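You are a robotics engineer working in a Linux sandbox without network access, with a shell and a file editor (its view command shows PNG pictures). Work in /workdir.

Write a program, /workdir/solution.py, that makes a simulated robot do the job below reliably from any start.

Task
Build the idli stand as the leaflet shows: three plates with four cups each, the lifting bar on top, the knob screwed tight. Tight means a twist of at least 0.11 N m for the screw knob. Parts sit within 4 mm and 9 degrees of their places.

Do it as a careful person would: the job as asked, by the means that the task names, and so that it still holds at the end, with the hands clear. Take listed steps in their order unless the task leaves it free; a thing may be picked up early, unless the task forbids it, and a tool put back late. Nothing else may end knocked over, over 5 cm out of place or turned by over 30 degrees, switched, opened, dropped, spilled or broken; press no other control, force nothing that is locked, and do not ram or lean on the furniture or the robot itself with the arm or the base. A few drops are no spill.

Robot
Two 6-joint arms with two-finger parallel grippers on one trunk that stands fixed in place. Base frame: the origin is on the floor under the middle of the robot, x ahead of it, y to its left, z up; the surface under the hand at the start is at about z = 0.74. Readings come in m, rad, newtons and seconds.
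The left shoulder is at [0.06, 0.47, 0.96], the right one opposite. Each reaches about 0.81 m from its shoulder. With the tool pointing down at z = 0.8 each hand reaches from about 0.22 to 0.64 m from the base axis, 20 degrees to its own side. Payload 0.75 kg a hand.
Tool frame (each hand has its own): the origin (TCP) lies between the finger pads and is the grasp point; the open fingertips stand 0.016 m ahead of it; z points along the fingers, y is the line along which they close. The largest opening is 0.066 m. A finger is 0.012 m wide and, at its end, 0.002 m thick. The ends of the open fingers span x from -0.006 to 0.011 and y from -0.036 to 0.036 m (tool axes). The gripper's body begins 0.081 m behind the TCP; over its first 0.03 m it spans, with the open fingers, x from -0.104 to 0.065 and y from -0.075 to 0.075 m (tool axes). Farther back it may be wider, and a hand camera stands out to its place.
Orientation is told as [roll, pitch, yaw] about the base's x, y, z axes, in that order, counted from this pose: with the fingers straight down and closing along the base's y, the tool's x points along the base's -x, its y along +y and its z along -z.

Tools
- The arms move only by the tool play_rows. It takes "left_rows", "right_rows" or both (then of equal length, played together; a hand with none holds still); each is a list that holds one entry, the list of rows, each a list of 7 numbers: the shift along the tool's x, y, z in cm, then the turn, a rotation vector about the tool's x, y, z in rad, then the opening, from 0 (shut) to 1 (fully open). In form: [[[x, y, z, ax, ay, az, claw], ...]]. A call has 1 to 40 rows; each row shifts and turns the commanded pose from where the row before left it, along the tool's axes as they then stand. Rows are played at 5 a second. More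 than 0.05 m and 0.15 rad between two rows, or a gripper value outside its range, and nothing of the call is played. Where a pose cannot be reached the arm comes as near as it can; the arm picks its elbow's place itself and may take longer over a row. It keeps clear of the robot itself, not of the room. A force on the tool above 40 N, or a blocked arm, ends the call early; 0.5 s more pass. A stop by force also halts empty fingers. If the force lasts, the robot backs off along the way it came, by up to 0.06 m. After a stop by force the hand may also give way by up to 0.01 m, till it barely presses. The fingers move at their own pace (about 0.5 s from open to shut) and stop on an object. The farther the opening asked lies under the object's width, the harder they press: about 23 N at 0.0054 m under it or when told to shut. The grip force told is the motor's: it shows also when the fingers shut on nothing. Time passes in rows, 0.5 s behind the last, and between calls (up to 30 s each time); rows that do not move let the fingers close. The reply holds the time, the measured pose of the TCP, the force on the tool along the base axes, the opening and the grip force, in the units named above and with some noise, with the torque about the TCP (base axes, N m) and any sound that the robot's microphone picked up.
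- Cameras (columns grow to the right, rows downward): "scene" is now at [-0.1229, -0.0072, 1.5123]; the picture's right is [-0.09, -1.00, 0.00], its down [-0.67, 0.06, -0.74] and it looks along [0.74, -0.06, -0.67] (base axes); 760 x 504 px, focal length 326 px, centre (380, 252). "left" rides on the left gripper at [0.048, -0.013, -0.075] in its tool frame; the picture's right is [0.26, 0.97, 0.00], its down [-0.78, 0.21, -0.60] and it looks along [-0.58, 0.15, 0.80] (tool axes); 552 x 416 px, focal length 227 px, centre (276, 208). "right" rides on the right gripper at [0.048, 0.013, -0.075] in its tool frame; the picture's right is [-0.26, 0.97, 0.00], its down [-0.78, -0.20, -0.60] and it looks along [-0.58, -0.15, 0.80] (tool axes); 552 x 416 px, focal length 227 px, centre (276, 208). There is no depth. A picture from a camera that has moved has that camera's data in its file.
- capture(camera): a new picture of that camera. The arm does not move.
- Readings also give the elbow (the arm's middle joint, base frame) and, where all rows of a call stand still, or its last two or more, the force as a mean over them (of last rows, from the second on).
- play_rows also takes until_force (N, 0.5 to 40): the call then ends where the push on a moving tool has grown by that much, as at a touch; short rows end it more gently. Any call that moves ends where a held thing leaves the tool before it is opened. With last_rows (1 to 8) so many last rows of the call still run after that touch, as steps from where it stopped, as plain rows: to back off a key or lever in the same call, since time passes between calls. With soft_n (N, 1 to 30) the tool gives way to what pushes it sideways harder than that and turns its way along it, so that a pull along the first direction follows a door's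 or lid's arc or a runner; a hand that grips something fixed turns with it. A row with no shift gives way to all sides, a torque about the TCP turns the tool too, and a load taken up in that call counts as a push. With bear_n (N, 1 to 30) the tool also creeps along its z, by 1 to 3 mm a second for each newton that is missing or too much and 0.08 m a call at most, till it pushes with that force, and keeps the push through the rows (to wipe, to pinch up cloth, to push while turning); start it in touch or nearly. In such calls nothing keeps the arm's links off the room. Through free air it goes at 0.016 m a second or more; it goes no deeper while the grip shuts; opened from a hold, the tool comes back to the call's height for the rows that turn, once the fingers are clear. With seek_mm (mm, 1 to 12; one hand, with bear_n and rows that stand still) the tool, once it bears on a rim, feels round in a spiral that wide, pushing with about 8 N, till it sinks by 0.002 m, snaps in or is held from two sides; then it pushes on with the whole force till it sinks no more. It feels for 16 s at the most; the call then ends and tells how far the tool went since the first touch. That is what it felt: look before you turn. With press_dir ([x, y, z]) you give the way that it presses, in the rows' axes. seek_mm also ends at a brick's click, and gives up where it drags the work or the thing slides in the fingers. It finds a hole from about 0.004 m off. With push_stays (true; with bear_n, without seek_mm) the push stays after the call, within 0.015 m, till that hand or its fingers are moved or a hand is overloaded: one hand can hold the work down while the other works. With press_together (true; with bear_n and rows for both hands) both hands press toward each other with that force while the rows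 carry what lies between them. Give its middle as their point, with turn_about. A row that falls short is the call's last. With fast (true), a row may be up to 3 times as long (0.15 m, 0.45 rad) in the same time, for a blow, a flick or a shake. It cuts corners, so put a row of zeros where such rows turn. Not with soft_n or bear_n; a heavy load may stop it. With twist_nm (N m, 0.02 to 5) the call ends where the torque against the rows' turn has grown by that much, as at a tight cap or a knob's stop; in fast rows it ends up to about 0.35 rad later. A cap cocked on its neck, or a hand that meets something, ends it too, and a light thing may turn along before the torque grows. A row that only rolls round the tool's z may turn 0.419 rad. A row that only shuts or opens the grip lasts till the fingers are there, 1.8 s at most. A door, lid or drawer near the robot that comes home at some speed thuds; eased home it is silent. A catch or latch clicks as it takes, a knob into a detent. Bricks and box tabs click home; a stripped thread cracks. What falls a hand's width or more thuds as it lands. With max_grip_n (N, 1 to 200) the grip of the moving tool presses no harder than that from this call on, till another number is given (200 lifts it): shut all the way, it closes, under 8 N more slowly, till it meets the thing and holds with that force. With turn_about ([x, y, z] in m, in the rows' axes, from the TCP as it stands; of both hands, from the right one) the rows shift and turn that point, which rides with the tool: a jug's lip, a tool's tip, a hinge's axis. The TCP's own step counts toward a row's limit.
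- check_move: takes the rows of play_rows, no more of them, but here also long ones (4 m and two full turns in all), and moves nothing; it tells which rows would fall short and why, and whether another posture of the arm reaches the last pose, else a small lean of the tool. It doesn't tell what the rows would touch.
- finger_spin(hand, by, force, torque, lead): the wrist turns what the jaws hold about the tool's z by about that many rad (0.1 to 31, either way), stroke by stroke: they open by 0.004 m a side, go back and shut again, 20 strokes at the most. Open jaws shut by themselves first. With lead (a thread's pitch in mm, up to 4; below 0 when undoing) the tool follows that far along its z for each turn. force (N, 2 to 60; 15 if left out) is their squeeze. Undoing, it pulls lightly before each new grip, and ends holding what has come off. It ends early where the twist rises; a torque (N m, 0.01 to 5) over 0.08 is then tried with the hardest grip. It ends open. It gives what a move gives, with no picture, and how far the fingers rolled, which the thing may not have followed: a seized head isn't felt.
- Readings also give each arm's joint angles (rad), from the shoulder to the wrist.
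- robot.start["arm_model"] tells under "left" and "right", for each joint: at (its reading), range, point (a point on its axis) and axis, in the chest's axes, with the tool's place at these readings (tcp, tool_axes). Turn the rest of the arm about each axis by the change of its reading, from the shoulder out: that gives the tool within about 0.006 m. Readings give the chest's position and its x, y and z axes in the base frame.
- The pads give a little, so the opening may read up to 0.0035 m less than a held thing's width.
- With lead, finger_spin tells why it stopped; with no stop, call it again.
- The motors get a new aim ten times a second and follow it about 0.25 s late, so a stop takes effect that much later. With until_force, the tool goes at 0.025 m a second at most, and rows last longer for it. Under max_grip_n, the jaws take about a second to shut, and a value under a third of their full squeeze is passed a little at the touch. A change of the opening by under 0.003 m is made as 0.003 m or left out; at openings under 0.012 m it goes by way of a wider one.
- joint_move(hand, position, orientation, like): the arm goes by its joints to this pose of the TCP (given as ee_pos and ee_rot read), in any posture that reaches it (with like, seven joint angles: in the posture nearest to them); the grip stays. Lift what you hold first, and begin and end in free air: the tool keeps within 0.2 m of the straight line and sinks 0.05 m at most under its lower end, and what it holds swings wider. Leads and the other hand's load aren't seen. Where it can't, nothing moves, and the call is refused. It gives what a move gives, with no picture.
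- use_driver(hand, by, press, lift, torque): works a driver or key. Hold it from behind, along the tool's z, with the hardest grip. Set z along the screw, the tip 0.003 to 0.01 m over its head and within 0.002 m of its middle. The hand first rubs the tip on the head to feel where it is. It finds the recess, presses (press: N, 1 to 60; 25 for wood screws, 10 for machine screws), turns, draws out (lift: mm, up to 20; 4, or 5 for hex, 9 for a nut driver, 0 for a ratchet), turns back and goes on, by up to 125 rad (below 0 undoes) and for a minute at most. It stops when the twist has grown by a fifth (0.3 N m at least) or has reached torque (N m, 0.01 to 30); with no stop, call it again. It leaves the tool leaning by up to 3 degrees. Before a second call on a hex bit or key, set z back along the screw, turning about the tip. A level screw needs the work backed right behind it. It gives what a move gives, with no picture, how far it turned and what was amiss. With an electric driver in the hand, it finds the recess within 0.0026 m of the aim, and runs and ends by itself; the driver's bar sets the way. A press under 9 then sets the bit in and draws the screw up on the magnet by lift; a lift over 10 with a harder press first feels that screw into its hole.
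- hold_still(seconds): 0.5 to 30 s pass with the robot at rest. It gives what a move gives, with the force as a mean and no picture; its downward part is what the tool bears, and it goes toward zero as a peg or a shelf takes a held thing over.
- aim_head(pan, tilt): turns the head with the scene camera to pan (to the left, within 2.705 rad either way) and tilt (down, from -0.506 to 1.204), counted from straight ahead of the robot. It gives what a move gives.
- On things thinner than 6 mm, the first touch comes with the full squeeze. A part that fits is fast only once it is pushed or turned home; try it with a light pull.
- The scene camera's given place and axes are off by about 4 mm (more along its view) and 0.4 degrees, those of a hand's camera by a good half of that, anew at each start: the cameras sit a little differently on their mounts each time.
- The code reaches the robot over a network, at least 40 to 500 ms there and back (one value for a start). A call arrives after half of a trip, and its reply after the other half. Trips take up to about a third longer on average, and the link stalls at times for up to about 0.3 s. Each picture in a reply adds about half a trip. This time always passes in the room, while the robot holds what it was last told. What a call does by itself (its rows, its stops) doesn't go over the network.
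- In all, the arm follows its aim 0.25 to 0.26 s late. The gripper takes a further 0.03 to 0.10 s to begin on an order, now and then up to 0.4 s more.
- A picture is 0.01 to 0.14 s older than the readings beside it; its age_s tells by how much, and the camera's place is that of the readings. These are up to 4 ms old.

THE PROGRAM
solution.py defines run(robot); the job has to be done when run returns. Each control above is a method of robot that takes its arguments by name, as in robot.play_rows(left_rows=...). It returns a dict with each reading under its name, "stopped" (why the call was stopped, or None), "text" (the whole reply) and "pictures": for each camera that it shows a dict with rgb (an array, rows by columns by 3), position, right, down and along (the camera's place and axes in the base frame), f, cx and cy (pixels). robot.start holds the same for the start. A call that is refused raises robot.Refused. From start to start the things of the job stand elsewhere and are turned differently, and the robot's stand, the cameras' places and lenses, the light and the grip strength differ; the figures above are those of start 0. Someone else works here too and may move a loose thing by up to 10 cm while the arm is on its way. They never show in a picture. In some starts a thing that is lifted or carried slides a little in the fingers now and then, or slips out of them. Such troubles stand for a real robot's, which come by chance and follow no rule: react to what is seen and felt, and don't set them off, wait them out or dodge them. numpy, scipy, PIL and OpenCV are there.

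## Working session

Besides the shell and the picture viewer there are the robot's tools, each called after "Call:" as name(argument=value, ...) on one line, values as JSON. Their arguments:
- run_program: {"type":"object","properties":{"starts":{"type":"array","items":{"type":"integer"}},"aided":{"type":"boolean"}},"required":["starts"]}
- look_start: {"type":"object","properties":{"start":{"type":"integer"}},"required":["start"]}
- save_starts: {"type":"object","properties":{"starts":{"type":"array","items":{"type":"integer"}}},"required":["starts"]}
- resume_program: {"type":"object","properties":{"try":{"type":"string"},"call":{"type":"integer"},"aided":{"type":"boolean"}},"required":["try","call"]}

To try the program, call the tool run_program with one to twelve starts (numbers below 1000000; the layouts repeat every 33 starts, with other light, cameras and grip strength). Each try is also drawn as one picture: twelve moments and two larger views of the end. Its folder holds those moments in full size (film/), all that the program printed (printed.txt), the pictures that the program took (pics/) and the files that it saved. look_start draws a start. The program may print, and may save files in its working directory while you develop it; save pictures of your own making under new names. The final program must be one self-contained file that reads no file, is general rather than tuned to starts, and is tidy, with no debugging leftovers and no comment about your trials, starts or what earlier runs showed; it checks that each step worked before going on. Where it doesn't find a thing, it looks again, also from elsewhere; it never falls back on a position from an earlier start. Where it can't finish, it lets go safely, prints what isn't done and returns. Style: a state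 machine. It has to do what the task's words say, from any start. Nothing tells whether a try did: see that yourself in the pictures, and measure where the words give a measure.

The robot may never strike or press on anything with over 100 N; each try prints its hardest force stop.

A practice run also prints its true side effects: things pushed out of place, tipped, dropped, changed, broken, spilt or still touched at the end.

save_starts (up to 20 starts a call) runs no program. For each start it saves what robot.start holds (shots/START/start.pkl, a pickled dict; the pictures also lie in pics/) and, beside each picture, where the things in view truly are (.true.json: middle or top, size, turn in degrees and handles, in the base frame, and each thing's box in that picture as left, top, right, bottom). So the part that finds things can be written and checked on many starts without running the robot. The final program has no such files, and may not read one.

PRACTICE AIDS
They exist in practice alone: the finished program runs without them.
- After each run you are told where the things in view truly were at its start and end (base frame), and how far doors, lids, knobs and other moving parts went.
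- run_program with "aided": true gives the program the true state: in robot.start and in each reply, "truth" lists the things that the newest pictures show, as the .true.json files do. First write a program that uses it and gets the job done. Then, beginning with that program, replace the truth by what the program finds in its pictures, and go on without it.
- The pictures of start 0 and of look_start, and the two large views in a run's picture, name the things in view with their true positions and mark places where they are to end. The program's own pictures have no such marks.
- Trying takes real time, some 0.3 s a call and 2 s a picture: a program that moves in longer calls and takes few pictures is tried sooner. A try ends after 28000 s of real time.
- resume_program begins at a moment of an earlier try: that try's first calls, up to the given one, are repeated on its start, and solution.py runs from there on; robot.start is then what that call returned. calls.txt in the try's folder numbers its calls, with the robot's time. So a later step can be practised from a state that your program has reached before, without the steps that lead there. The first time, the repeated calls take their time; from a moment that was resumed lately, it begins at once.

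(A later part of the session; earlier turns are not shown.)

Call:
run_program(starts=[57,58,59,60,61,62,63,64,66,67,68,69])

```text
start 57: the program ran to its end; ended at 1142 s after 428 calls; force stops 0; side effects: none; picture: runs/028_start57/film.png
truly, at the start (base frame, m): idli stand middle [0.39, -0.004, 0.841], turned -74.0 degrees; idli plate middle [0.523, 0.376, 0.774], turned -90.0 degrees; idli cup middle [0.329, -0.143, 0.765], turned 40.0 degrees; idli cup middle [0.314, -0.301, 0.765], turned 147.0 degrees; idli cup middle [0.48, -0.396, 0.756], turned 2.0 degrees; idli cup middle [0.309, -0.218, 0.765], turned 91.0 degrees; idli plate middle [0.523, 0.204, 0.774], turned -79.0 degrees; idli cup middle [0.397, -0.23, 0.765], turned -90.0 degrees; idli cup middle [0.313, -0.394, 0.756], turned 12.0 degrees; idli cup middle [0.477, -0.148, 0.765], turned -90.0 degrees; idli cup middle [0.401, -0.312, 0.765], turned -4.0 degrees; idli plate middle [0.32, 0.355, 0.774], turned -9.0 degrees; idli cup middle [0.4, -0.404, 0.756], turned 6.0 degrees; idli cup middle [0.604, -0.061, 0.756], turned -170.0 degrees; idli cup middle [0.619, -0.246, 0.756], turned 167.0 degrees; idli cup middle [0.582, -0.343, 0.765], turned 113.0 degrees
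truly, at the end (base frame, m): idli stand middle [0.339, -0.013, 0.841], turned -42.0 degrees; idli plate middle [0.339, -0.013, 0.891], turned -132.0 degrees; idli cup middle [0.293, -0.015, 0.868], turned 63.0 degrees; idli cup middle [0.292, -0.017, 0.768], turned 108.0 degrees; idli plate middle [0.339, -0.014, 0.791], turned -132.0 degrees; idli cup middle [0.34, -0.061, 0.768], turned -76.0 degrees; idli cup middle [0.337, 0.035, 0.868], turned 3.0 degrees; idli cup middle [0.292, -0.015, 0.818], turned 45.0 degrees; idli plate middle [0.339, -0.013, 0.841], turned -43.0 degrees; idli cup middle [0.387, -0.011, 0.868], turned 88.0 degrees; idli cup middle [0.341, -0.06, 0.868], turned 144.0 degrees; lifting bar middle [0.339, -0.013, 0.922], turned -133.0 degrees; screw knob middle [0.339, -0.013, 0.941], turned -6.0 degrees; green chopping board middle [0.437, 0.29, 0.744], turned -90.0 degrees; blue chopping board middle [0.437, -0.23, 0.744], turned -90.0 degrees
The stand is built and the knob is tight.

start 58: the program ran to its end; ended at 1190 s after 437 calls; force stops 0; side effects: none; picture: runs/028_start58/film.png
truly, at the start (base frame, m): idli stand middle [0.464, 0.009, 0.841], turned -95.0 degrees; idli plate middle [0.569, 0.424, 0.774], turned 123.0 degrees; idli cup middle [0.317, -0.148, 0.765], turned -90.0 degrees; idli cup middle [0.309, -0.231, 0.765], turned 18.0 degrees; idli cup middle [0.317, -0.38, 0.761], turned 20.0 degrees; idli cup middle [0.397, -0.148, 0.765], turned -90.0 degrees; idli plate middle [0.552, 0.21, 0.774], turned 9.0 degrees; idli cup middle [0.397, -0.23, 0.765], turned -90.0 degrees; idli cup middle [0.397, -0.398, 0.756], turned -107.0 degrees; idli cup middle [0.477, -0.148, 0.765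], turned -90.0 degrees; idli cup middle [0.402, -0.311, 0.765], turned 74.0 degrees; idli plate middle [0.313, 0.386, 0.774], turned 99.0 degrees; idli cup middle [0.507, -0.322, 0.765], turned 92.0 degrees; idli cup middle [0.586, -0.088, 0.76], turned 166.0 degrees; idli cup middle [0.524, -0.228, 0.765], turned 117.0 degrees; idli cup middle [0.652, -0.271, 0.756], turned -17.0 degrees
truly, at the end (base frame, m): idli stand middle [0.332, -0.004, 0.841], turned -122.0 degrees; idli plate middle [0.332, -0.004, 0.891], turned 61.0 degrees; idli cup middle [0.286, -0.016, 0.768], turned 67.0 degrees; idli cup middle [0.378, 0.01, 0.868], turned 160.0 degrees; idli plate middle [0.332, -0.004, 0.791], turned -29.0 degrees; idli cup middle [0.344, -0.049, 0.868], turned -93.0 degrees; idli cup middle [0.344, -0.049, 0.768], turned -76.0 degrees; idli cup middle [0.287, -0.017, 0.818], turned 119.0 degrees; idli plate middle [0.332, -0.004, 0.841], turned 61.0 degrees; idli cup middle [0.319, 0.043, 0.868], turned 119.0 degrees; idli cup middle [0.286, -0.017, 0.868], turned 30.0 degrees; lifting bar middle [0.332, -0.004, 0.922], turned -123.0 degrees; screw knob middle [0.332, -0.004, 0.941], turned 121.0 degrees; green chopping board middle [0.437, 0.29, 0.744], turned -90.0 degrees; blue chopping board middle [0.437, -0.23, 0.744], turned -90.0 degrees
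fetch: the right arm was stopped on its way
The stand is built and the knob is tight.

start 59: the program ran to its end; ended at 1274 s after 497 calls; force stops 0; side effects: none; picture: runs/028_start59/film.png
truly, at the start (base frame, m): idli stand middle [0.52, 0.017, 0.841], turned -84.0 degrees; idli plate middle [0.649, 0.375, 0.774], turned -90.0 degrees; idli cup middle [0.472, -0.242, 0.765], turned -56.0 degrees; idli cup middle [0.353, -0.217, 0.761], turned 102.0 degrees; idli cup middle [0.352, -0.342, 0.761], turned 159.0 degrees; idli cup middle [0.497, -0.148, 0.765], turned -90.0 degrees; idli plate middle [0.648, 0.203, 0.774], turned -79.0 degrees; idli cup middle [0.563, -0.241, 0.765], turned 81.0 degrees; idli cup middle [0.492, -0.399, 0.756], turned -7.0 degrees; idli cup middle [0.571, -0.165, 0.765], turned 112.0 degrees; idli cup middle [0.484, -0.328, 0.765], turned 110.0 degrees; idli plate middle [0.449, 0.426, 0.774], turned -22.0 degrees; idli cup middle [0.57, -0.343, 0.765], turned 100.0 degrees; idli cup middle [0.648, -0.109, 0.765], turned -66.0 degrees; idli cup middle [0.736, -0.23, 0.756], turned -49.0 degrees; idli cup middle [0.676, -0.408, 0.756], turned 81.0 degrees
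truly, at the end (base frame, m): idli stand middle [0.394, -0.027, 0.841], turned -126.0 degrees; idli plate middle [0.394, -0.027, 0.891], turned -127.0 degrees; idli cup middle [0.348, -0.032, 0.768], turned -32.0 degrees; idli cup middle [0.403, -0.073, 0.818], turned 77.0 degrees; idli plate middle [0.393, -0.027, 0.791], turned -128.0 degrees; idli cup middle [0.386, 0.019, 0.818], turned 115.0 degrees; idli cup middle [0.388, 0.021, 0.868], turned -14.0 degrees; idli cup middle [0.4, -0.074, 0.768], turned 137.0 degrees; idli cup middle [0.348, -0.036, 0.818], turned 149.0 degrees; idli plate middle [0.394, -0.027, 0.841], turned -34.0 degrees; idli cup middle [0.442, -0.021, 0.868], turned 134.0 degrees; idli cup middle [0.4, -0.073, 0.868], turned 2.0 degrees; idli cup middle [0.347, -0.033, 0.868], turned 131.0 degrees; lifting bar middle [0.393, -0.027, 0.922], turned -127.0 degrees; screw knob middle [0.394, -0.027, 0.941], turned -144.0 degrees
carry: the cup is not held as it was
carry: the cup is not held as it was
carry: the cup is not held as it was
fetch: the right arm was stopped on its way
The stand is built and the knob is tight.

start 60: the program ran to its end; ended at 1360 s after 529 calls; force stops 0; side effects: none; picture: runs/028_start60/film.png
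truly, at the start (base frame, m): idli stand middle [0.566, 0.001, 0.841], turned -88.0 degrees; idli plate middle [0.613, 0.374, 0.774], turned -90.0 degrees; idli cup middle [0.357, -0.176, 0.761], turned 110.0 degrees; idli cup middle [0.417, -0.23, 0.765], turned -90.0 degrees; idli cup middle [0.448, -0.405, 0.756], turned 113.0 degrees; idli cup middle [0.497, -0.148, 0.765], turned -90.0 degrees; idli plate middle [0.613, 0.202, 0.774], turned -79.0 degrees; idli cup middle [0.507, -0.291, 0.765], turned -143.0 degrees; idli cup middle [0.41, -0.311, 0.765], turned -165.0 degrees; idli cup middle [0.577, -0.148, 0.765], turned -90.0 degrees; idli cup middle [0.593, -0.241, 0.765], turned 54.0 degrees; idli plate middle [0.405, 0.444, 0.774], turned 98.0 degrees; idli cup middle [0.535, -0.405, 0.756], turned -62.0 degrees; idli cup middle [0.696, -0.12, 0.765], turned -107.0 degrees; idli cup middle [0.723, -0.216, 0.761], turned -90.0 degrees; idli cup middle [0.614, -0.35, 0.765], turned 167.0 degrees
truly, at the end (base frame, m): idli stand middle [0.384, -0.018, 0.841], turned -37.0 degrees; idli plate middle [0.384, -0.017, 0.841], turned -127.0 degrees; idli cup middle [0.338, -0.025, 0.768], turned -56.0 degrees; idli cup middle [0.377, 0.031, 0.868], turned 105.0 degrees; idli plate middle [0.384, -0.018, 0.791], turned -126.0 degrees; idli cup middle [0.378, 0.031, 0.818], turned -104.0 degrees; idli cup middle [0.391, -0.065, 0.768], turned -52.0 degrees; idli cup middle [0.338, -0.024, 0.818], turned 87.0 degrees; idli plate middle [0.383, -0.018, 0.891], turned 53.0 degrees; idli cup middle [0.337, -0.024, 0.868], turned -9.0 degrees; idli cup middle [0.391, -0.064, 0.818], turned -35.0 degrees; idli cup middle [0.391, -0.065, 0.868], turned -49.0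 degrees; idli cup middle [0.432, -0.01, 0.868], turned -139.0 degrees; lifting bar middle [0.383, -0.018, 0.922], turned -129.0 degrees; screw knob middle [0.887, -0.435, 0.755], turned 106.0 degrees
verify: the knob does not sit right
Not done: step 9 (knob), screwing the knob tight

start 61: the program ran to its end; ended at 1167 s after 437 calls; force stops 0; side effects: none; picture: runs/028_start61/film.png
truly, at the start (base frame, m): idli stand middle [0.439, 0.03, 0.841], turned -88.0 degrees; idli plate middle [0.546, 0.46, 0.774], turned 77.0 degrees; idli cup middle [0.38, -0.155, 0.765], turned -2.0 degrees; idli cup middle [0.298, -0.405, 0.756], turned -60.0 degrees; idli cup middle [0.292, -0.33, 0.765], turned 0.0 degrees; idli cup middle [0.295, -0.222, 0.765], turned -110.0 degrees; idli plate middle [0.506, 0.21, 0.774], turned 7.0 degrees; idli cup middle [0.466, -0.409, 0.756], turned -50.0 degrees; idli cup middle [0.49, -0.153, 0.765], turned -40.0 degrees; idli cup middle [0.402, -0.232, 0.765], turned 139.0 degrees; idli cup middle [0.477, -0.23, 0.765], turned -90.0 degrees; idli plate middle [0.342, 0.415, 0.774], turned 177.0 degrees; idli cup middle [0.477, -0.312, 0.765], turned -90.0 degrees; idli cup middle [0.59, -0.09, 0.761], turned -26.0 degrees; idli cup middle [0.557, -0.23, 0.765], turned -90.0 degrees; idli cup middle [0.583, -0.348, 0.765], turned 17.0 degrees
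truly, at the end (base frame, m): idli stand middle [0.34, -0.005, 0.841], turned -125.0 degrees; idli plate middle [0.34, -0.006, 0.891], turned -35.0 degrees; idli cup middle [0.331, 0.043, 0.868], turned -68.0 degrees; idli cup middle [0.295, -0.02, 0.818], turned 44.0 degrees; idli cup middle [0.352, -0.05, 0.768], turned -118.0 degrees; idli plate middle [0.34, -0.005, 0.791], turned -30.0 degrees; idli cup middle [0.293, -0.014, 0.868], turned 11.0 degrees; idli cup middle [0.295, -0.018, 0.768], turned 164.0 degrees; idli cup middle [0.328, 0.041, 0.818], turned -44.0 degrees; idli plate middle [0.34, -0.005, 0.841], turned 151.0 degrees; idli cup middle [0.388, 0.002, 0.868], turned -39.0 degrees; idli cup middle [0.347, -0.051, 0.868], turned 41.0 degrees; lifting bar middle [0.341, -0.006, 0.922], turned -125.0 degrees; screw knob middle [0.34, -0.005, 0.941], turned 93.0 degrees; green chopping board middle [0.437, 0.29, 0.744], turned -90.0 degrees; blue chopping board middle [0.437, -0.23, 0.744], turned -90.0 degrees
fetch: the right arm was stopped on its way
The stand is built and the knob is tight.

start 62: the program ran to its end; ended at 1158 s after 475 calls; force stops 0; side effects: none; picture: runs/028_start62/film.png
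truly, at the start (base frame, m): idli stand middle [0.43, -0.016, 0.841], turned 178.0 degrees; idli plate middle [0.583, 0.453, 0.774], turned -7.0 degrees; idli cup middle [0.424, -0.408, 0.756], turned -135.0 degrees; idli cup middle [0.512, -0.405, 0.756], turned -148.0 degrees; idli cup middle [0.333, -0.402, 0.756], turned 16.0 degrees; idli cup middle [0.447, -0.148, 0.765], turned -90.0 degrees; idli plate middle [0.573, 0.204, 0.774], turned -79.0 degrees; idli cup middle [0.477, -0.221, 0.765], turned 170.0 degrees; idli cup middle [0.447, -0.312, 0.765], turned -90.0 degrees; idli cup middle [0.557, -0.172, 0.765], turned -27.0 degrees; idli cup middle [0.349, -0.209, 0.765], turned -11.0 degrees; idli plate middle [0.365, 0.433, 0.774], turned -91.0 degrees; idli cup middle [0.527, -0.312, 0.765], turned -90.0 degrees; idli cup middle [0.599, -0.059, 0.756], turned -105.0 degrees; idli cup middle [0.698, -0.22, 0.756], turned 165.0 degrees; idli cup middle [0.673, -0.334, 0.756], turned -41.0 degrees
truly, at the end (base frame, m): idli stand middle [0.363, -0.008, 0.841], turned 149.0 degrees; idli plate middle [0.363, -0.008, 0.891], turned -26.0 degrees; idli cup middle [0.348, 0.039, 0.868], turned -52.0 degrees; idli cup middle [0.379, -0.052, 0.868], turned -142.0 degrees; idli plate middle [0.364, -0.008, 0.791], turned -124.0 degrees; idli cup middle [0.318, -0.016, 0.768], turned -156.0 degrees; idli plate middle [0.363, -0.008, 0.841], turned -127.0 degrees; idli cup middle [0.317, -0.014, 0.818], turned -53.0 degrees; idli cup middle [0.372, -0.054, 0.768], turned -66.0 degrees; idli cup middle [0.409, 0.008, 0.868], turned -178.0 degrees; idli cup middle [0.319, -0.022, 0.868], turned 9.0 degrees; lifting bar middle [0.363, -0.007, 0.922],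 turned -119.0 degrees; screw knob middle [0.363, -0.008, 0.941], turned -173.0 degrees; green chopping board middle [0.487, 0.29, 0.744], turned -90.0 degrees; blue chopping board middle [0.487, -0.23, 0.744], turned -90.0 degrees
fetch: the right arm was stopped on its way
carry: the cup is not held as it was
The stand is built and the knob is tight.

start 63: the program ran to its end; ended at 1074 s after 442 calls; force stops 0; side effects: none; picture: runs/028_start63/film.png
truly, at the start (base frame, m): idli stand middle [0.401, 0.004, 0.841], turned 71.0 degrees; idli plate middle [0.568, 0.462, 0.773], turned -173.0 degrees; idli cup middle [0.367, -0.394, 0.756], turned 114.0 degrees; idli cup middle [0.317, -0.23, 0.765], turned -90.0 degrees; idli cup middle [0.317, -0.312, 0.765], turned -90.0 degrees; idli cup middle [0.345, -0.158, 0.765], turned -25.0 degrees; idli plate middle [0.523, 0.204, 0.774], turned -79.0 degrees; idli cup middle [0.457, -0.409, 0.756], turned -90.0 degrees; idli cup middle [0.397, -0.312, 0.765], turned -90.0 degrees; idli cup middle [0.428, -0.145, 0.765], turned 68.0 degrees; idli cup middle [0.503, -0.142, 0.765], turned -88.0 degrees; idli plate middle [0.351, 0.376, 0.774], turned -68.0 degrees; idli cup middle [0.479, -0.339, 0.765], turned -105.0 degrees; idli cup middle [0.566, -0.045, 0.756], turned 135.0 degrees; idli cup middle [0.622, -0.23, 0.756], turned 87.0 degrees; idli cup middle [0.584, -0.405, 0.756], turned -46.0 degrees
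truly, at the end (base frame, m): idli stand middle [0.332, -0.009, 0.841], turned 59.0 degrees; idli plate middle [0.332, -0.009, 0.891], turned 149.0 degrees; idli cup middle [0.381, 0.003, 0.868], turned -172.0 degrees; idli cup middle [0.286, -0.025, 0.768], turned -80.0 degrees; idli cup middle [0.319, 0.037, 0.818], turned -28.0 degrees; idli plate middle [0.332, -0.009, 0.791], turned -116.0 degrees; idli cup middle [0.287, -0.02, 0.868], turned -29.0 degrees; idli cup middle [0.316, 0.035, 0.768], turned 82.0 degrees; idli cup middle [0.347, -0.054, 0.768], turned -53.0 degrees; idli plate middle [0.332, -0.009, 0.841], turned -120.0 degrees; idli cup middle [0.286, -0.022, 0.818], turned -61.0 degrees; idli cup middle [0.32, 0.039, 0.868], turned 119.0 degrees; idli cup middle [0.345, -0.054, 0.868], turned -2.0 degrees; lifting bar middle [0.332, -0.01, 0.922], turned -119.0 degrees; screw knob middle [0.332, -0.009, 0.941], turned -4.0 degrees; green chopping board middle [0.437, 0.29, 0.744], turned -90.0 degrees
The stand is built and the knob is tight.

start 64: the program ran to its end; ended at 1226 s after 443 calls; force stops 0; side effects: none; picture: runs/028_start64/film.png
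truly, at the start (base frame, m): idli stand middle [0.456, -0.002, 0.841], turned -97.0 degrees; idli plate middle [0.523, 0.377, 0.774], turned -91.0 degrees; idli cup middle [0.295, -0.146, 0.765], turned 68.0 degrees; idli cup middle [0.318, -0.299, 0.765], turned -72.0 degrees; idli cup middle [0.463, -0.319, 0.765], turned -81.0 degrees; idli cup middle [0.397, -0.148, 0.765], turned -90.0 degrees; idli plate middle [0.521, 0.205, 0.774], turned -80.0 degrees; idli cup middle [0.31, -0.225, 0.765], turned 72.0 degrees; idli cup middle [0.296, -0.4, 0.756], turned 64.0 degrees; idli cup middle [0.477, -0.148, 0.765], turned -90.0 degrees; idli cup middle [0.467, -0.225, 0.765], turned -102.0 degrees; idli plate middle [0.346, 0.409, 0.774], turned 84.0 degrees; idli cup middle [0.415, -0.404, 0.756], turned 149.0 degrees; idli cup middle [0.633, -0.06, 0.756], turned 92.0 degrees; idli cup middle [0.575, -0.222, 0.765], turned 115.0 degrees; idli cup middle [0.56, -0.405, 0.756], turned -28.0 degrees
truly, at the end (base frame, m): idli stand middle [0.337, -0.003, 0.841], turned -123.0 degrees; idli plate middle [0.337, -0.003, 0.891], turned -123.0 degrees; idli cup middle [0.327, 0.045, 0.868], turned -69.0 degrees; idli cup middle [0.326, 0.044, 0.768], turned -58.0 degrees; idli plate middle [0.337, -0.003, 0.791], turned -123.0 degrees; idli cup middle [0.346, -0.048, 0.768], turned 73.0 degrees; idli cup middle [0.386, 0.007, 0.868], turned 148.0 degrees; idli cup middle [0.291, -0.013, 0.768], turned -82.0 degrees; idli plate middle [0.337, -0.003, 0.841], turned 57.0 degrees; idli cup middle [0.29, -0.012, 0.868], turned -137.0 degrees; idli cup middle [0.291, -0.013, 0.818], turned 88.0 degrees; idli cup middle [0.348, -0.049, 0.868], turned 13.0 degrees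; lifting bar middle [0.337, -0.003, 0.922], turned 57.0 degrees; screw knob middle [0.337, -0.003, 0.941], turned 49.0 degrees; green chopping board middle [0.436, 0.292, 0.744], turned -91.0 degrees; blue chopping board middle [0.437, -0.23, 0.744], turned -90.0 degrees
The stand is built and the knob is tight.

start 66: the program ran to its end; ended at 1280 s after 455 calls; force stops 0; side effects: none; picture: runs/028_start66/film.png
truly, at the start (base frame, m): idli stand middle [0.528, -0.048, 0.841], turned 83.0 degrees; idli plate middle [0.651, 0.338, 0.774], turned -86.0 degrees; idli cup middle [0.303, -0.21, 0.761], turned 62.0 degrees; idli cup middle [0.367, -0.28, 0.765], turned -90.0 degrees; idli cup middle [0.381, -0.35, 0.765], turned 8.0 degrees; idli cup middle [0.508, -0.191, 0.765], turned -23.0 degrees; idli plate middle [0.573, 0.154, 0.774], turned -79.0 degrees; idli cup middle [0.49, -0.447, 0.756], turned -16.0 degrees; idli cup middle [0.447, -0.362, 0.765], turned -90.0 degrees; idli cup middle [0.47, -0.266, 0.765], turned 169.0 degrees; idli cup middle [0.38, -0.43, 0.756], turned -177.0 degrees; idli plate middle [0.415, 0.38, 0.774], turned -119.0 degrees; idli cup middle [0.527, -0.362, 0.765], turned -90.0 degrees; idli cup middle [0.694, -0.252, 0.756], turned 81.0 degrees; idli cup middle [0.607, -0.28, 0.765], turned -90.0 degrees; idli cup middle [0.749, -0.346, 0.756], turned -20.0 degrees
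truly, at the end (base frame, m): idli stand middle [0.386, -0.055, 0.841], turned 52.0 degrees; idli plate middle [0.386, -0.055, 0.891], turned -125.0 degrees; idli cup middle [0.392, -0.101, 0.768], turned -80.0 degrees; idli cup middle [0.379, -0.008, 0.768], turned -17.0 degrees; idli plate middle [0.386, -0.055, 0.791], turned -127.0 degrees; idli cup middle [0.394, -0.101, 0.868], turned -15.0 degrees; idli cup middle [0.382, -0.008, 0.818], turned -23.0 degrees; idli cup middle [0.339, -0.062, 0.768], turned -156.0 degrees; idli cup middle [0.379, -0.007, 0.868], turned -103.0 degrees; idli plate middle [0.385, -0.055, 0.841], turned -129.0 degrees; idli cup middle [0.339, -0.06, 0.818], turned -54.0 degrees; idli cup middle [0.434, -0.045, 0.868], turned 102.0 degrees; idli cup middle [0.39, -0.101, 0.818], turned -52.0 degrees; idli cup middle [0.338, -0.063, 0.868], turned 6.0 degrees; lifting bar middle [0.386, -0.055, 0.922], turned -38.0 degrees; screw knob middle [0.386, -0.055, 0.941], turned 121.0 degrees
The stand is built and the knob is tight.

start 67: the program ran to its end; ended at 1138 s after 461 calls; force stops 0; side effects: none; picture: runs/028_start67/film.png
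truly, at the start (base frame, m): idli stand middle [0.471, 0.005, 0.841], turned -102.0 degrees; idli plate middle [0.578, 0.417, 0.774], turned -139.0 degrees; idli cup middle [0.317, -0.148, 0.765], turned -90.0 degrees; idli cup middle [0.501, -0.24, 0.765], turned 125.0 degrees; idli cup middle [0.317, -0.403, 0.756], turned 10.0 degrees; idli cup middle [0.39, -0.325, 0.765], turned 88.0 degrees; idli plate middle [0.523, 0.204, 0.774], turned -79.0 degrees; idli cup middle [0.397, -0.23, 0.765], turned -90.0 degrees; idli cup middle [0.459, -0.318, 0.765], turned -71.0 degrees; idli cup middle [0.492, -0.141, 0.765], turned -157.0 degrees; idli cup middle [0.4, -0.401, 0.756], turned 132.0 degrees; idli plate middle [0.351, 0.376, 0.774], turned -68.0 degrees; idli cup middle [0.492, -0.4, 0.756], turned 70.0 degrees; idli cup middle [0.614, -0.039, 0.756], turned 146.0 degrees; idli cup middle [0.629, -0.246, 0.756], turned -18.0 degrees; idli cup middle [0.574, -0.38, 0.761], turned -34.0 degrees
truly, at the end (base frame, m): idli stand middle [0.339, -0.002, 0.841], turned -128.0 degrees; idli plate middle [0.339, -0.003, 0.891], turned 141.0 degrees; idli cup middle [0.334, 0.044, 0.868], turned 4.0 degrees; idli plate middle [0.339, -0.003, 0.791], turned -127.0 degrees; idli cup middle [0.29, -0.01, 0.768], turned -95.0 degrees; idli cup middle [0.293, -0.008, 0.818], turned -24.0 degrees; idli cup middle [0.388, 0.002, 0.868], turned -152.0 degrees; idli plate middle [0.339, -0.003, 0.841], turned -129.0 degrees; idli cup middle [0.293, -0.008, 0.868], turned 136.0 degrees; idli cup middle [0.347, -0.049, 0.768], turned -161.0 degrees; idli cup middle [0.345, -0.05, 0.868], turned 84.0 degrees; lifting bar middle [0.339, -0.003, 0.922], turned -130.0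 degrees; screw knob middle [0.339, -0.002, 0.941], turned 177.0 degrees; green chopping board middle [0.437, 0.29, 0.744], turned -90.0 degrees; blue chopping board middle [0.437, -0.23, 0.744], turned -90.0 degrees
fetch: the fingers have closed to 0 mm on the cup
The stand is built and the knob is tight.

start 68: the program ran to its end; ended at 1159 s after 483 calls; force stops 0; side effects: none; picture: runs/028_start68/film.png
truly, at the start (base frame, m): idli stand middle [0.453, -0.045, 0.841], turned -84.0 degrees; idli plate middle [0.523, 0.326, 0.774], turned -90.0 degrees; idli cup middle [0.328, -0.196, 0.765], turned 83.0 degrees; idli cup middle [0.291, -0.316, 0.765], turned -22.0 degrees; idli cup middle [0.36, -0.459, 0.756], turned -38.0 degrees; idli cup middle [0.506, -0.451, 0.756], turned 75.0 degrees; idli plate middle [0.523, 0.154, 0.774], turned -79.0 degrees; idli cup middle [0.397, -0.28, 0.765], turned -90.0 degrees; idli cup middle [0.284, -0.422, 0.76], turned 1.0 degrees; idli cup middle [0.435, -0.209, 0.765], turned 47.0 degrees; idli cup middle [0.399, -0.385, 0.765], turned -1.0 degrees; idli plate middle [0.351, 0.326, 0.774], turned -68.0 degrees; idli cup middle [0.495, -0.362, 0.765], turned 99.0 degrees; idli cup middle [0.579, -0.078, 0.756], turned -119.0 degrees; idli cup middle [0.642, -0.281, 0.756], turned 25.0 degrees; idli cup middle [0.648, -0.459, 0.756], turned -13.0 degrees
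truly, at the end (base frame, m): idli stand middle [0.35, -0.054, 0.841], turned -38.0 degrees; idli plate middle [0.35, -0.054, 0.891], turned -122.0 degrees; idli cup middle [0.346, -0.005, 0.768], turned 107.0 degrees; idli cup middle [0.397, -0.043, 0.868], turned 48.0 degrees; idli cup middle [0.361, -0.1, 0.868], turned 117.0 degrees; idli plate middle [0.35, -0.054, 0.791], turned -129.0 degrees; idli cup middle [0.354, -0.101, 0.768], turned -71.0 degrees; idli cup middle [0.339, -0.006, 0.868], turned 109.0 degrees; idli plate middle [0.35, -0.055, 0.841], turned -127.0 degrees; idli cup middle [0.303, -0.062, 0.818], turned 150.0 degrees; idli cup middle [0.305, -0.059, 0.768], turned -158.0 degrees; idli cup middle [0.356, -0.101, 0.818], turned 79.0 degrees; idli cup middle [0.303, -0.063, 0.868], turned 46.0 degrees; lifting bar middle [0.35, -0.054, 0.922], turned 145.0 degrees; screw knob middle [0.35, -0.054, 0.941], turned -124.0 degrees; blue chopping board middle [0.437, -0.28, 0.744], turned -90.0 degrees
fetch: the bar has shifted
The stand is built and the knob is tight.

start 69: the program ran to its end; ended at 1011 s after 425 calls; force stops 0; side effects: none; picture: runs/028_start69/film.png
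truly, at the start (base frame, m): idli stand middle [0.461, 0.012, 0.841], turned -14.0 degrees; idli plate middle [0.566, 0.428, 0.774], turned 99.0 degrees; idli cup middle [0.317, -0.148, 0.765], turned -90.0 degrees; idli cup middle [0.289, -0.24, 0.765], turned 96.0 degrees; idli cup middle [0.294, -0.338, 0.765], turned 1.0 degrees; idli cup middle [0.426, -0.397, 0.756], turned 105.0 degrees; idli plate middle [0.523, 0.204, 0.774], turned -79.0 degrees; idli cup middle [0.397, -0.23, 0.765], turned -90.0 degrees; idli cup middle [0.397, -0.312, 0.765], turned -90.0 degrees; idli cup middle [0.499, -0.151, 0.765], turned -23.0 degrees; idli cup middle [0.498, -0.229, 0.765], turned 73.0 degrees; idli plate middle [0.351, 0.376, 0.774], turned -68.0 degrees; idli cup middle [0.507, -0.389, 0.756], turned 23.0 degrees; idli cup middle [0.589, -0.045, 0.756], turned -8.0 degrees; idli cup middle [0.586, -0.212, 0.765], turned -55.0 degrees; idli cup middle [0.598, -0.373, 0.756], turned -68.0 degrees
truly, at the end (base frame, m): idli stand middle [0.336, 0.001, 0.841], turned -31.0 degrees; idli plate middle [0.336, 0.001, 0.891], turned 63.0 degrees; idli cup middle [0.29, -0.013, 0.768], turned 115.0 degrees; idli cup middle [0.382, 0.016, 0.868], turned 75.0 degrees; idli cup middle [0.321, 0.048, 0.868], turned 112.0 degrees; idli plate middle [0.336, 0.001, 0.791], turned -119.0 degrees; idli cup middle [0.348, -0.045, 0.768], turned -77.0 degrees; idli cup middle [0.323, 0.048, 0.768], turned 4.0 degrees; idli cup middle [0.325, 0.047, 0.818], turned 116.0 degrees; idli plate middle [0.336, 0.001, 0.841], turned -120.0 degrees; idli cup middle [0.35, -0.044, 0.868], turned 56.0 degrees; idli cup middle [0.289, -0.01, 0.818], turned -26.0 degrees; idli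 cup middle [0.292, -0.013, 0.868], turned -21.0 degrees; lifting bar middle [0.336, 0.001, 0.922], turned -126.0 degrees; screw knob middle [0.336, 0.001, 0.941], turned 66.0 degrees; green chopping board middle [0.437, 0.29, 0.744], turned -90.0 degrees
The stand is built and the knob is tight.
```

```bash
cd /workdir; cp solution.py tmp/v/standalone_028.py; ls runs/028_start60 runs/028_start60/film; ls runs/028_start60/pics | grep png | tr '\n' ' ' | cut -c1-1800; sed -n '325,372p' runs/028_start60/calls.txt | cut -c1-160
```

```text
runs/028_start60:
calls.txt
film
film.png
pics
printed.txt
solution.py

runs/028_start60/film:
00_0s.png
01_53s.png
02_86s.png
03_155s.png
04_252s.png
05_369s.png
06_574s.png
07_718s.png
08_890s.png
09_1063s.png
10_1197s.png
11_1360s.png
000_left.png 000_right.png 000_scene.png 006_scene.png 009_left.png 011_left.png 014_left.png 016_left.png 019_left.png 023_right.png 026_right.png 029_right.png 032_right.png 035_right.png 038_scene.png 040_right.png 041_right.png 046_left.png 050_right.png 052_right.png 055_right.png 057_scene.png 060_right.png 063_right.png 071_right.png 074_right.png 077_right.png 081_left.png 083_left.png 086_left.png 090_left.png 093_left.png 094_scene.png 111_left.png 115_right.png 120_right.png 124_right.png 129_right.png 133_right.png 137_right.png 141_right.png 147_right.png 151_right.png 156_right.png 159_right.png 165_right.png 169_right.png 175_right.png 177_right.png 183_right.png 186_left.png 191_left.png 193_left.png 194_scene.png 204_left.png 208_right.png 213_right.png 217_right.png 222_right.png 226_right.png 231_right.png 233_right.png 239_right.png 242_right.png 247_right.png 249_right.png 257_right.png 259_right.png 264_right.png 266_right.png 273_right.png 276_left.png 281_left.png 285_left.png 286_scene.png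 295_left.png 298_right.png 304_right.png 307_right.png 312_right.png 316_right.png 321_right.png 323_right.png 328_right.png 330_right.png 335_right.png 337_right.png 342_right.png 344_right.png 348_right.png 351_right.png 355_right.png 357_right.png 359_right.png 365_right.png 367_right.png 373_right.png 376_left.png 380_left.png 382_left.png 390_left.png 393_left.png 395_left.png 398_left.png 401_left.png 405_left.png 408_left.png 413_left.png 415_left.png 420_right.png 422_right.png 425_left.png 427_left.png 430_left.png 432_left.png 434_scene.png 436_left.png 438_left.png 440_left.png 442_left.png 444_left.png 446_left.png 448_left.png 450_left.png 452_left.png 455_right.png 457_right.png 460_right.png 462_right.png 464_right.png 466_right.png 468_right.pn
325 840.4 s play_rows
326 843.3 s play_rows
327 843.4 s capture
328 848.0 s play_rows
329 853.1 s play_rows
330 853.3 s capture
331 857.1 s play_rows
332 859.4 s play_rows
333 861.7 s play_rows
334 861.9 s capture
335 869.9 s play_rows
336 870.0 s capture
337 872.3 s play_rows
338 873.7 s play_rows
339 875.8 s play_rows
340 878.1 s play_rows
341 879.4 s play_rows
342 880.7 s play_rows
343 883.5 s play_rows
344 883.7 s capture
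345 890.2 s play_rows
346 890.4 s capture
347 894.8 s play_rows
348 895.0 s capture
349 904.0 s play_rows
350 906.3 s play_rows
351 906.5 s capture
352 918.9 s play_rows
353 922.3 s play_rows
354 922.5 s capture
355 926.3 s play_rows
356 928.6 s play_rows
357 930.9 s play_rows
358 931.0 s capture
359 938.3 s play_rows
360 938.5 s capture
361 940.6 s play_rows
362 942.7 s play_rows
363 944.0 s play_rows
364 946.8 s play_rows
365 947.0 s capture
366 949.8 s play_rows
367 950.0 s capture
368 951.9 s play_rows
369 954.8 s play_rows
370 958.7 s play_rows
371 962.2 s play_rows
372 962.3 s capture
```

View /workdir/runs/028_start68/film.png

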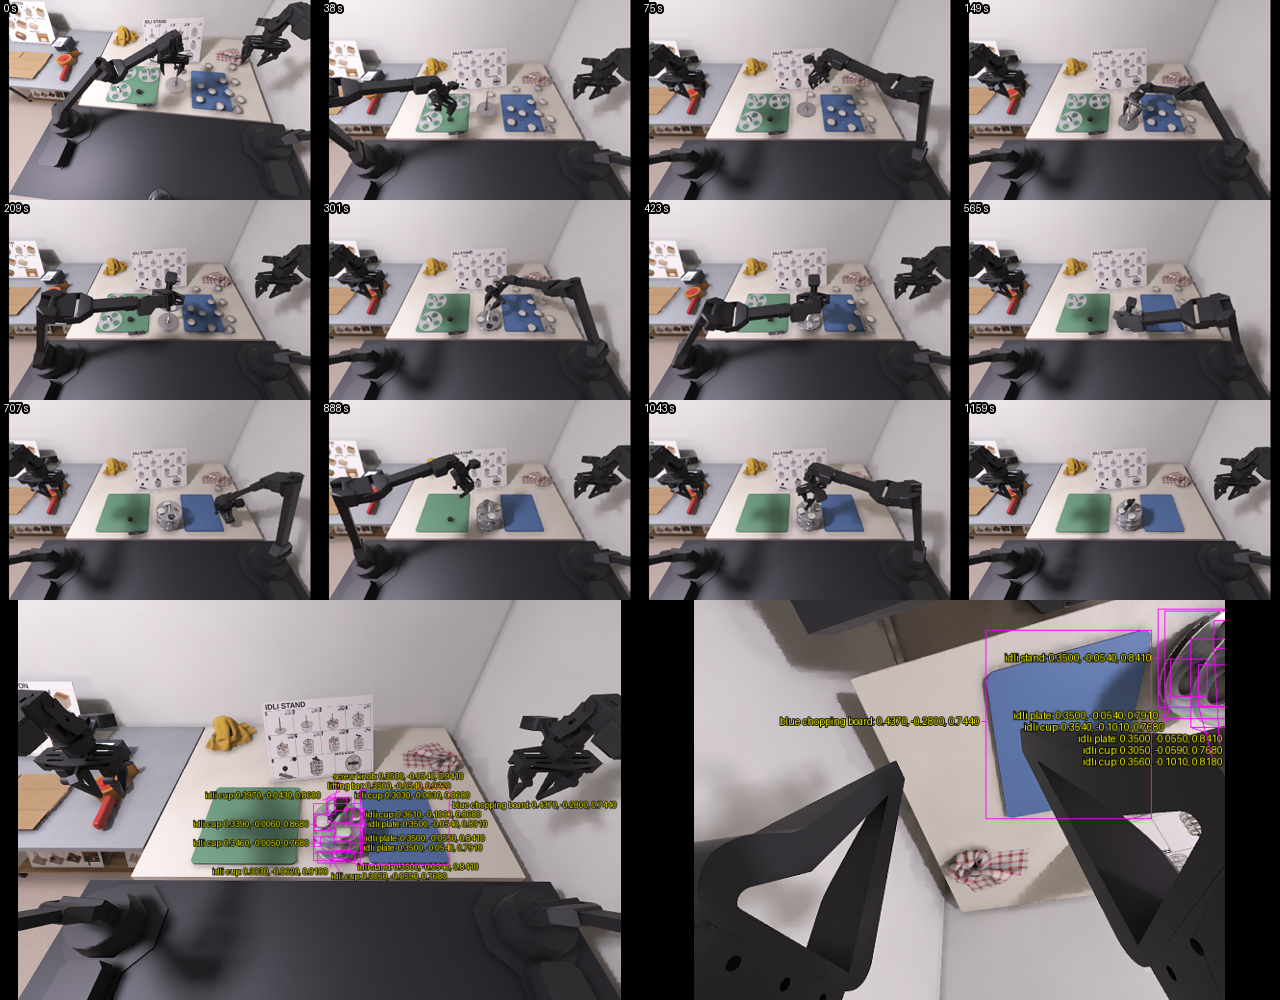

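```bash
cd /workdir && sed -n '398,416p' runs/028_start60/calls.txt | tr '\n' ';'; python - <<'E'
import cv2,numpy as np
ims=[]
for n in (398,401,405,408,413,415):
    im=cv2.imread(f'/workdir/runs/028_start60/pics/{n}_left.png')[130:416,130:440];im=np.uint8(255*(im/255.)**.6);im=cv2.resize(im,None,fx=1.7,fy=1.7,interpolation=cv2.INTER_CUBIC);cv2.putText(im,str(n),(5,20),0,.7,(0,255,255),2);ims.append(im)
cv2.imwrite('/workdir/tmp/a.png',np.vstack([np.hstack(ims[:3]),np.hstack(ims[3:])]))
E
```

```text
398 1039.3 s play_rows;399 1039.5 s capture;400 1042.7 s play_rows;401 1042.9 s capture;402 1046.4 s play_rows;403 1046.6 s capture;404 1051.2 s play_rows;405 1054.7 s play_rows;406 1054.9 s capture;407 1059.4 s play_rows;408 1059.6 s capture;409 1063.2 s play_rows;410 1063.3 s capture;411 1066.6 s play_rows;412 1066.7 s capture;413 1070.1 s play_rows;414 1070.3 s capture;415 1073.7 s play_rows;416 1073.9 s capture;
```

View /workdir/tmp/a.png

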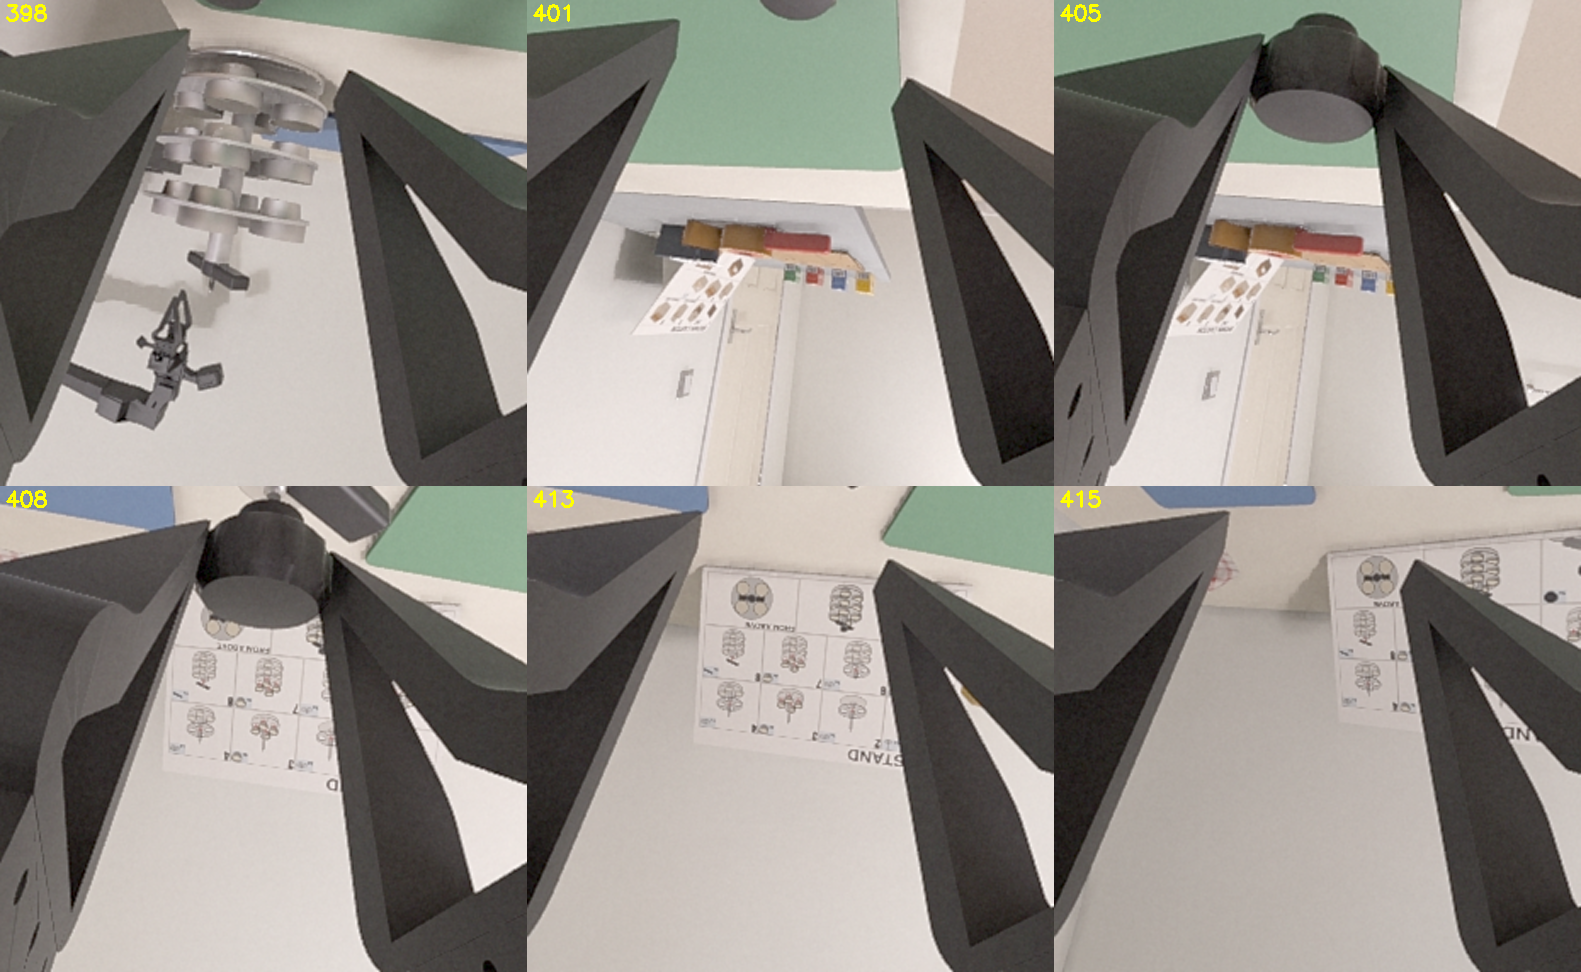

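```bash
cd /workdir && python - <<'E'
import cv2,numpy as np
ims=[]
for n in (390,405,408,413):
    im=cv2.imread(f'/workdir/runs/028_start60/pics/{n}_left.png')[::-1,::-1][150:416,150:420];im=np.uint8(255*(im/255.)**.6);im=cv2.resize(im,None,fx=2.4,fy=2.4,interpolation=cv2.INTER_CUBIC);cv2.putText(im,str(n),(5,20),0,.7,(0,255,255),2);ims.append(im)
cv2.imwrite('/workdir/tmp/a.png',np.vstack([np.hstack(ims[:2]),np.hstack(ims[2:])]))
E
sed -n '374,400p' runs/028_start60/calls.txt | tr '\n' ';'; cat runs/028_start60/pics/408_left.json
```

```text
374 969.4 s capture;375 975.8 s play_rows;376 979.7 s play_rows;377 979.9 s capture;378 985.7 s play_rows;379 985.9 s capture;380 996.9 s play_rows;381 997.1 s capture;382 1001.3 s play_rows;383 1001.5 s capture;384 1009.3 s play_rows;385 1009.5 s capture;386 1017.1 s play_rows;387 1017.3 s capture;388 1020.2 s play_rows;389 1020.4 s capture;390 1023.5 s play_rows;391 1023.7 s capture;392 1027.5 s play_rows;393 1027.7 s capture;394 1030.8 s play_rows;395 1031.0 s capture;396 1034.7 s play_rows;397 1034.9 s capture;398 1039.3 s play_rows;399 1039.5 s capture;400 1042.7 s play_rows;{"position": [0.3021, -0.0153, 1.0173], "right": [-0.1191, 0.9819, -0.1468], "down": [0.4383, 0.1847, 0.8796], "along": [0.8909, 0.0404, -0.4524], "f": 227.2, "cx": 276.0, "cy": 208.0, "age_s": 0.032}
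```

View /workdir/tmp/a.png

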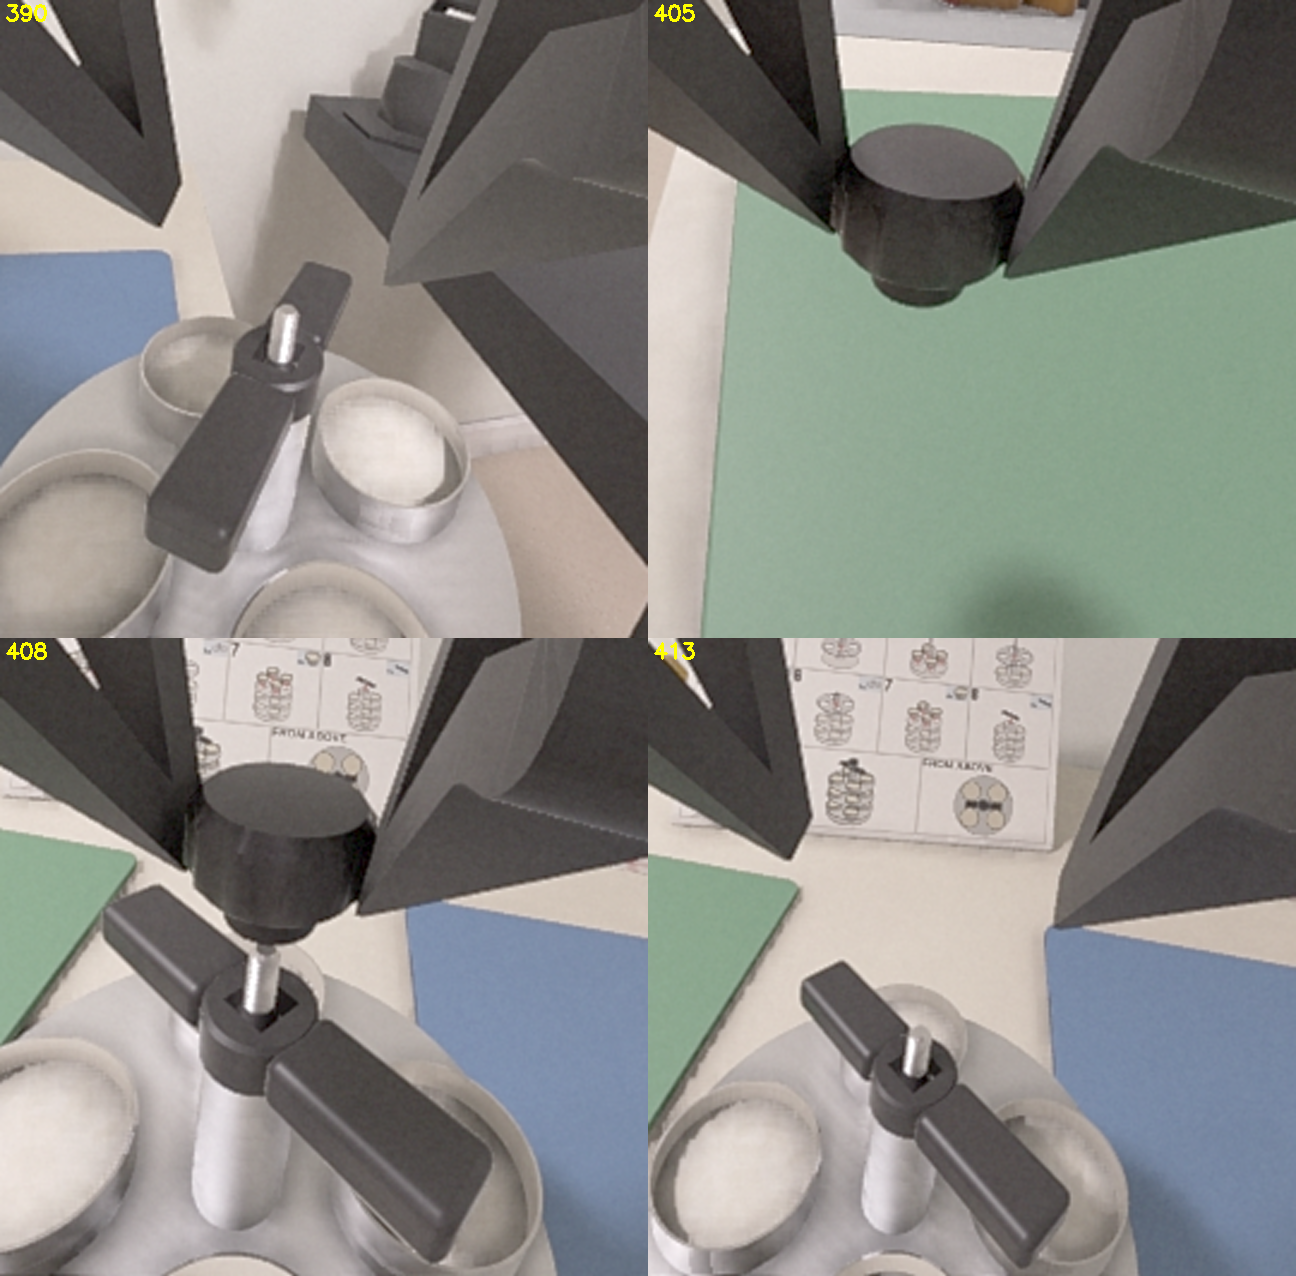

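```bash
cd /workdir && cat > solution.py <<'E'
def run(robot):
    s=robot.start;print({k:v for k,v in s.items() if k.startswith('left')})
    robot.capture(camera='left')
E
```

```text
(no output)
```

Call:
resume_program(try="028_start60", call=362, aided=true)

```text
start 60: the program ran to its end; ended at 943 s after 1 calls; force stops 0; side effects: idli knob is still touched; picture: runs/029_start60/film.png
truly, at the start (base frame, m): idli stand middle [0.566, 0.001, 0.841], turned -88.0 degrees; idli plate middle [0.613, 0.374, 0.774], turned -90.0 degrees; idli cup middle [0.357, -0.176, 0.761], turned 110.0 degrees; idli cup middle [0.417, -0.23, 0.765], turned -90.0 degrees; idli cup middle [0.448, -0.405, 0.756], turned 113.0 degrees; idli cup middle [0.497, -0.148, 0.765], turned -90.0 degrees; idli plate middle [0.613, 0.202, 0.774], turned -79.0 degrees; idli cup middle [0.507, -0.291, 0.765], turned -143.0 degrees; idli cup middle [0.41, -0.311, 0.765], turned -165.0 degrees; idli cup middle [0.577, -0.148, 0.765], turned -90.0 degrees; idli cup middle [0.593, -0.241, 0.765], turned 54.0 degrees; idli plate middle [0.405, 0.444, 0.774], turned 98.0 degrees; idli cup middle [0.535, -0.405, 0.756], turned -62.0 degrees; idli cup middle [0.696, -0.12, 0.765], turned -107.0 degrees; idli cup middle [0.723, -0.216, 0.761], turned -90.0 degrees; idli cup middle [0.614, -0.35, 0.765], turned 167.0 degrees
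truly, at the end (base frame, m): idli stand middle [0.384, -0.018, 0.841], turned -37.0 degrees; idli plate middle [0.384, -0.017, 0.841], turned -127.0 degrees; idli cup middle [0.338, -0.025, 0.768], turned -56.0 degrees; idli cup middle [0.378, 0.031, 0.868], turned 104.0 degrees; idli plate middle [0.384, -0.018, 0.791], turned -126.0 degrees; idli cup middle [0.378, 0.031, 0.818], turned -104.0 degrees; idli cup middle [0.391, -0.065, 0.768], turned -52.0 degrees; idli cup middle [0.337, -0.024, 0.818], turned 87.0 degrees; idli plate middle [0.384, -0.018, 0.891], turned 53.0 degrees; idli cup middle [0.338, -0.025, 0.868], turned -9.0 degrees; idli cup middle [0.391, -0.065, 0.868], turned -49.0 degrees; idli cup middle [0.432, -0.01, 0.868], turned -139.0 degrees; lifting bar middle [0.384, -0.018, 0.922], turned -126.0 degrees; screw knob middle [0.384, -0.018, 0.949], turned -24.0 degrees; blue chopping board middle [0.537, -0.23, 0.744], turned -90.0 degrees; green chopping board middle [0.527, 0.288, 0.744], turned -90.0 degrees
{'left_ee_pos': [0.3796, -0.0127, 0.9594], 'left_ee_rot': [-0.042, -0.468, -0.092], 'left_ft_force': [-0.6, 0.2, 1.6], 'left_wrist_torque': [0.17, 0.08, 0.04], 'left_finger_gap': 0.0304, 'left_grip_force': 15.7, 'left_joint angles': [1.11, 0.616, 0.0, 1.066, -0.398, 1.194, 1.105], 'left_elbow': [0.1579, 0.271, 1.1708], "left joints allow a turn about the tool's z of": [4.014, -1.92]}
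```

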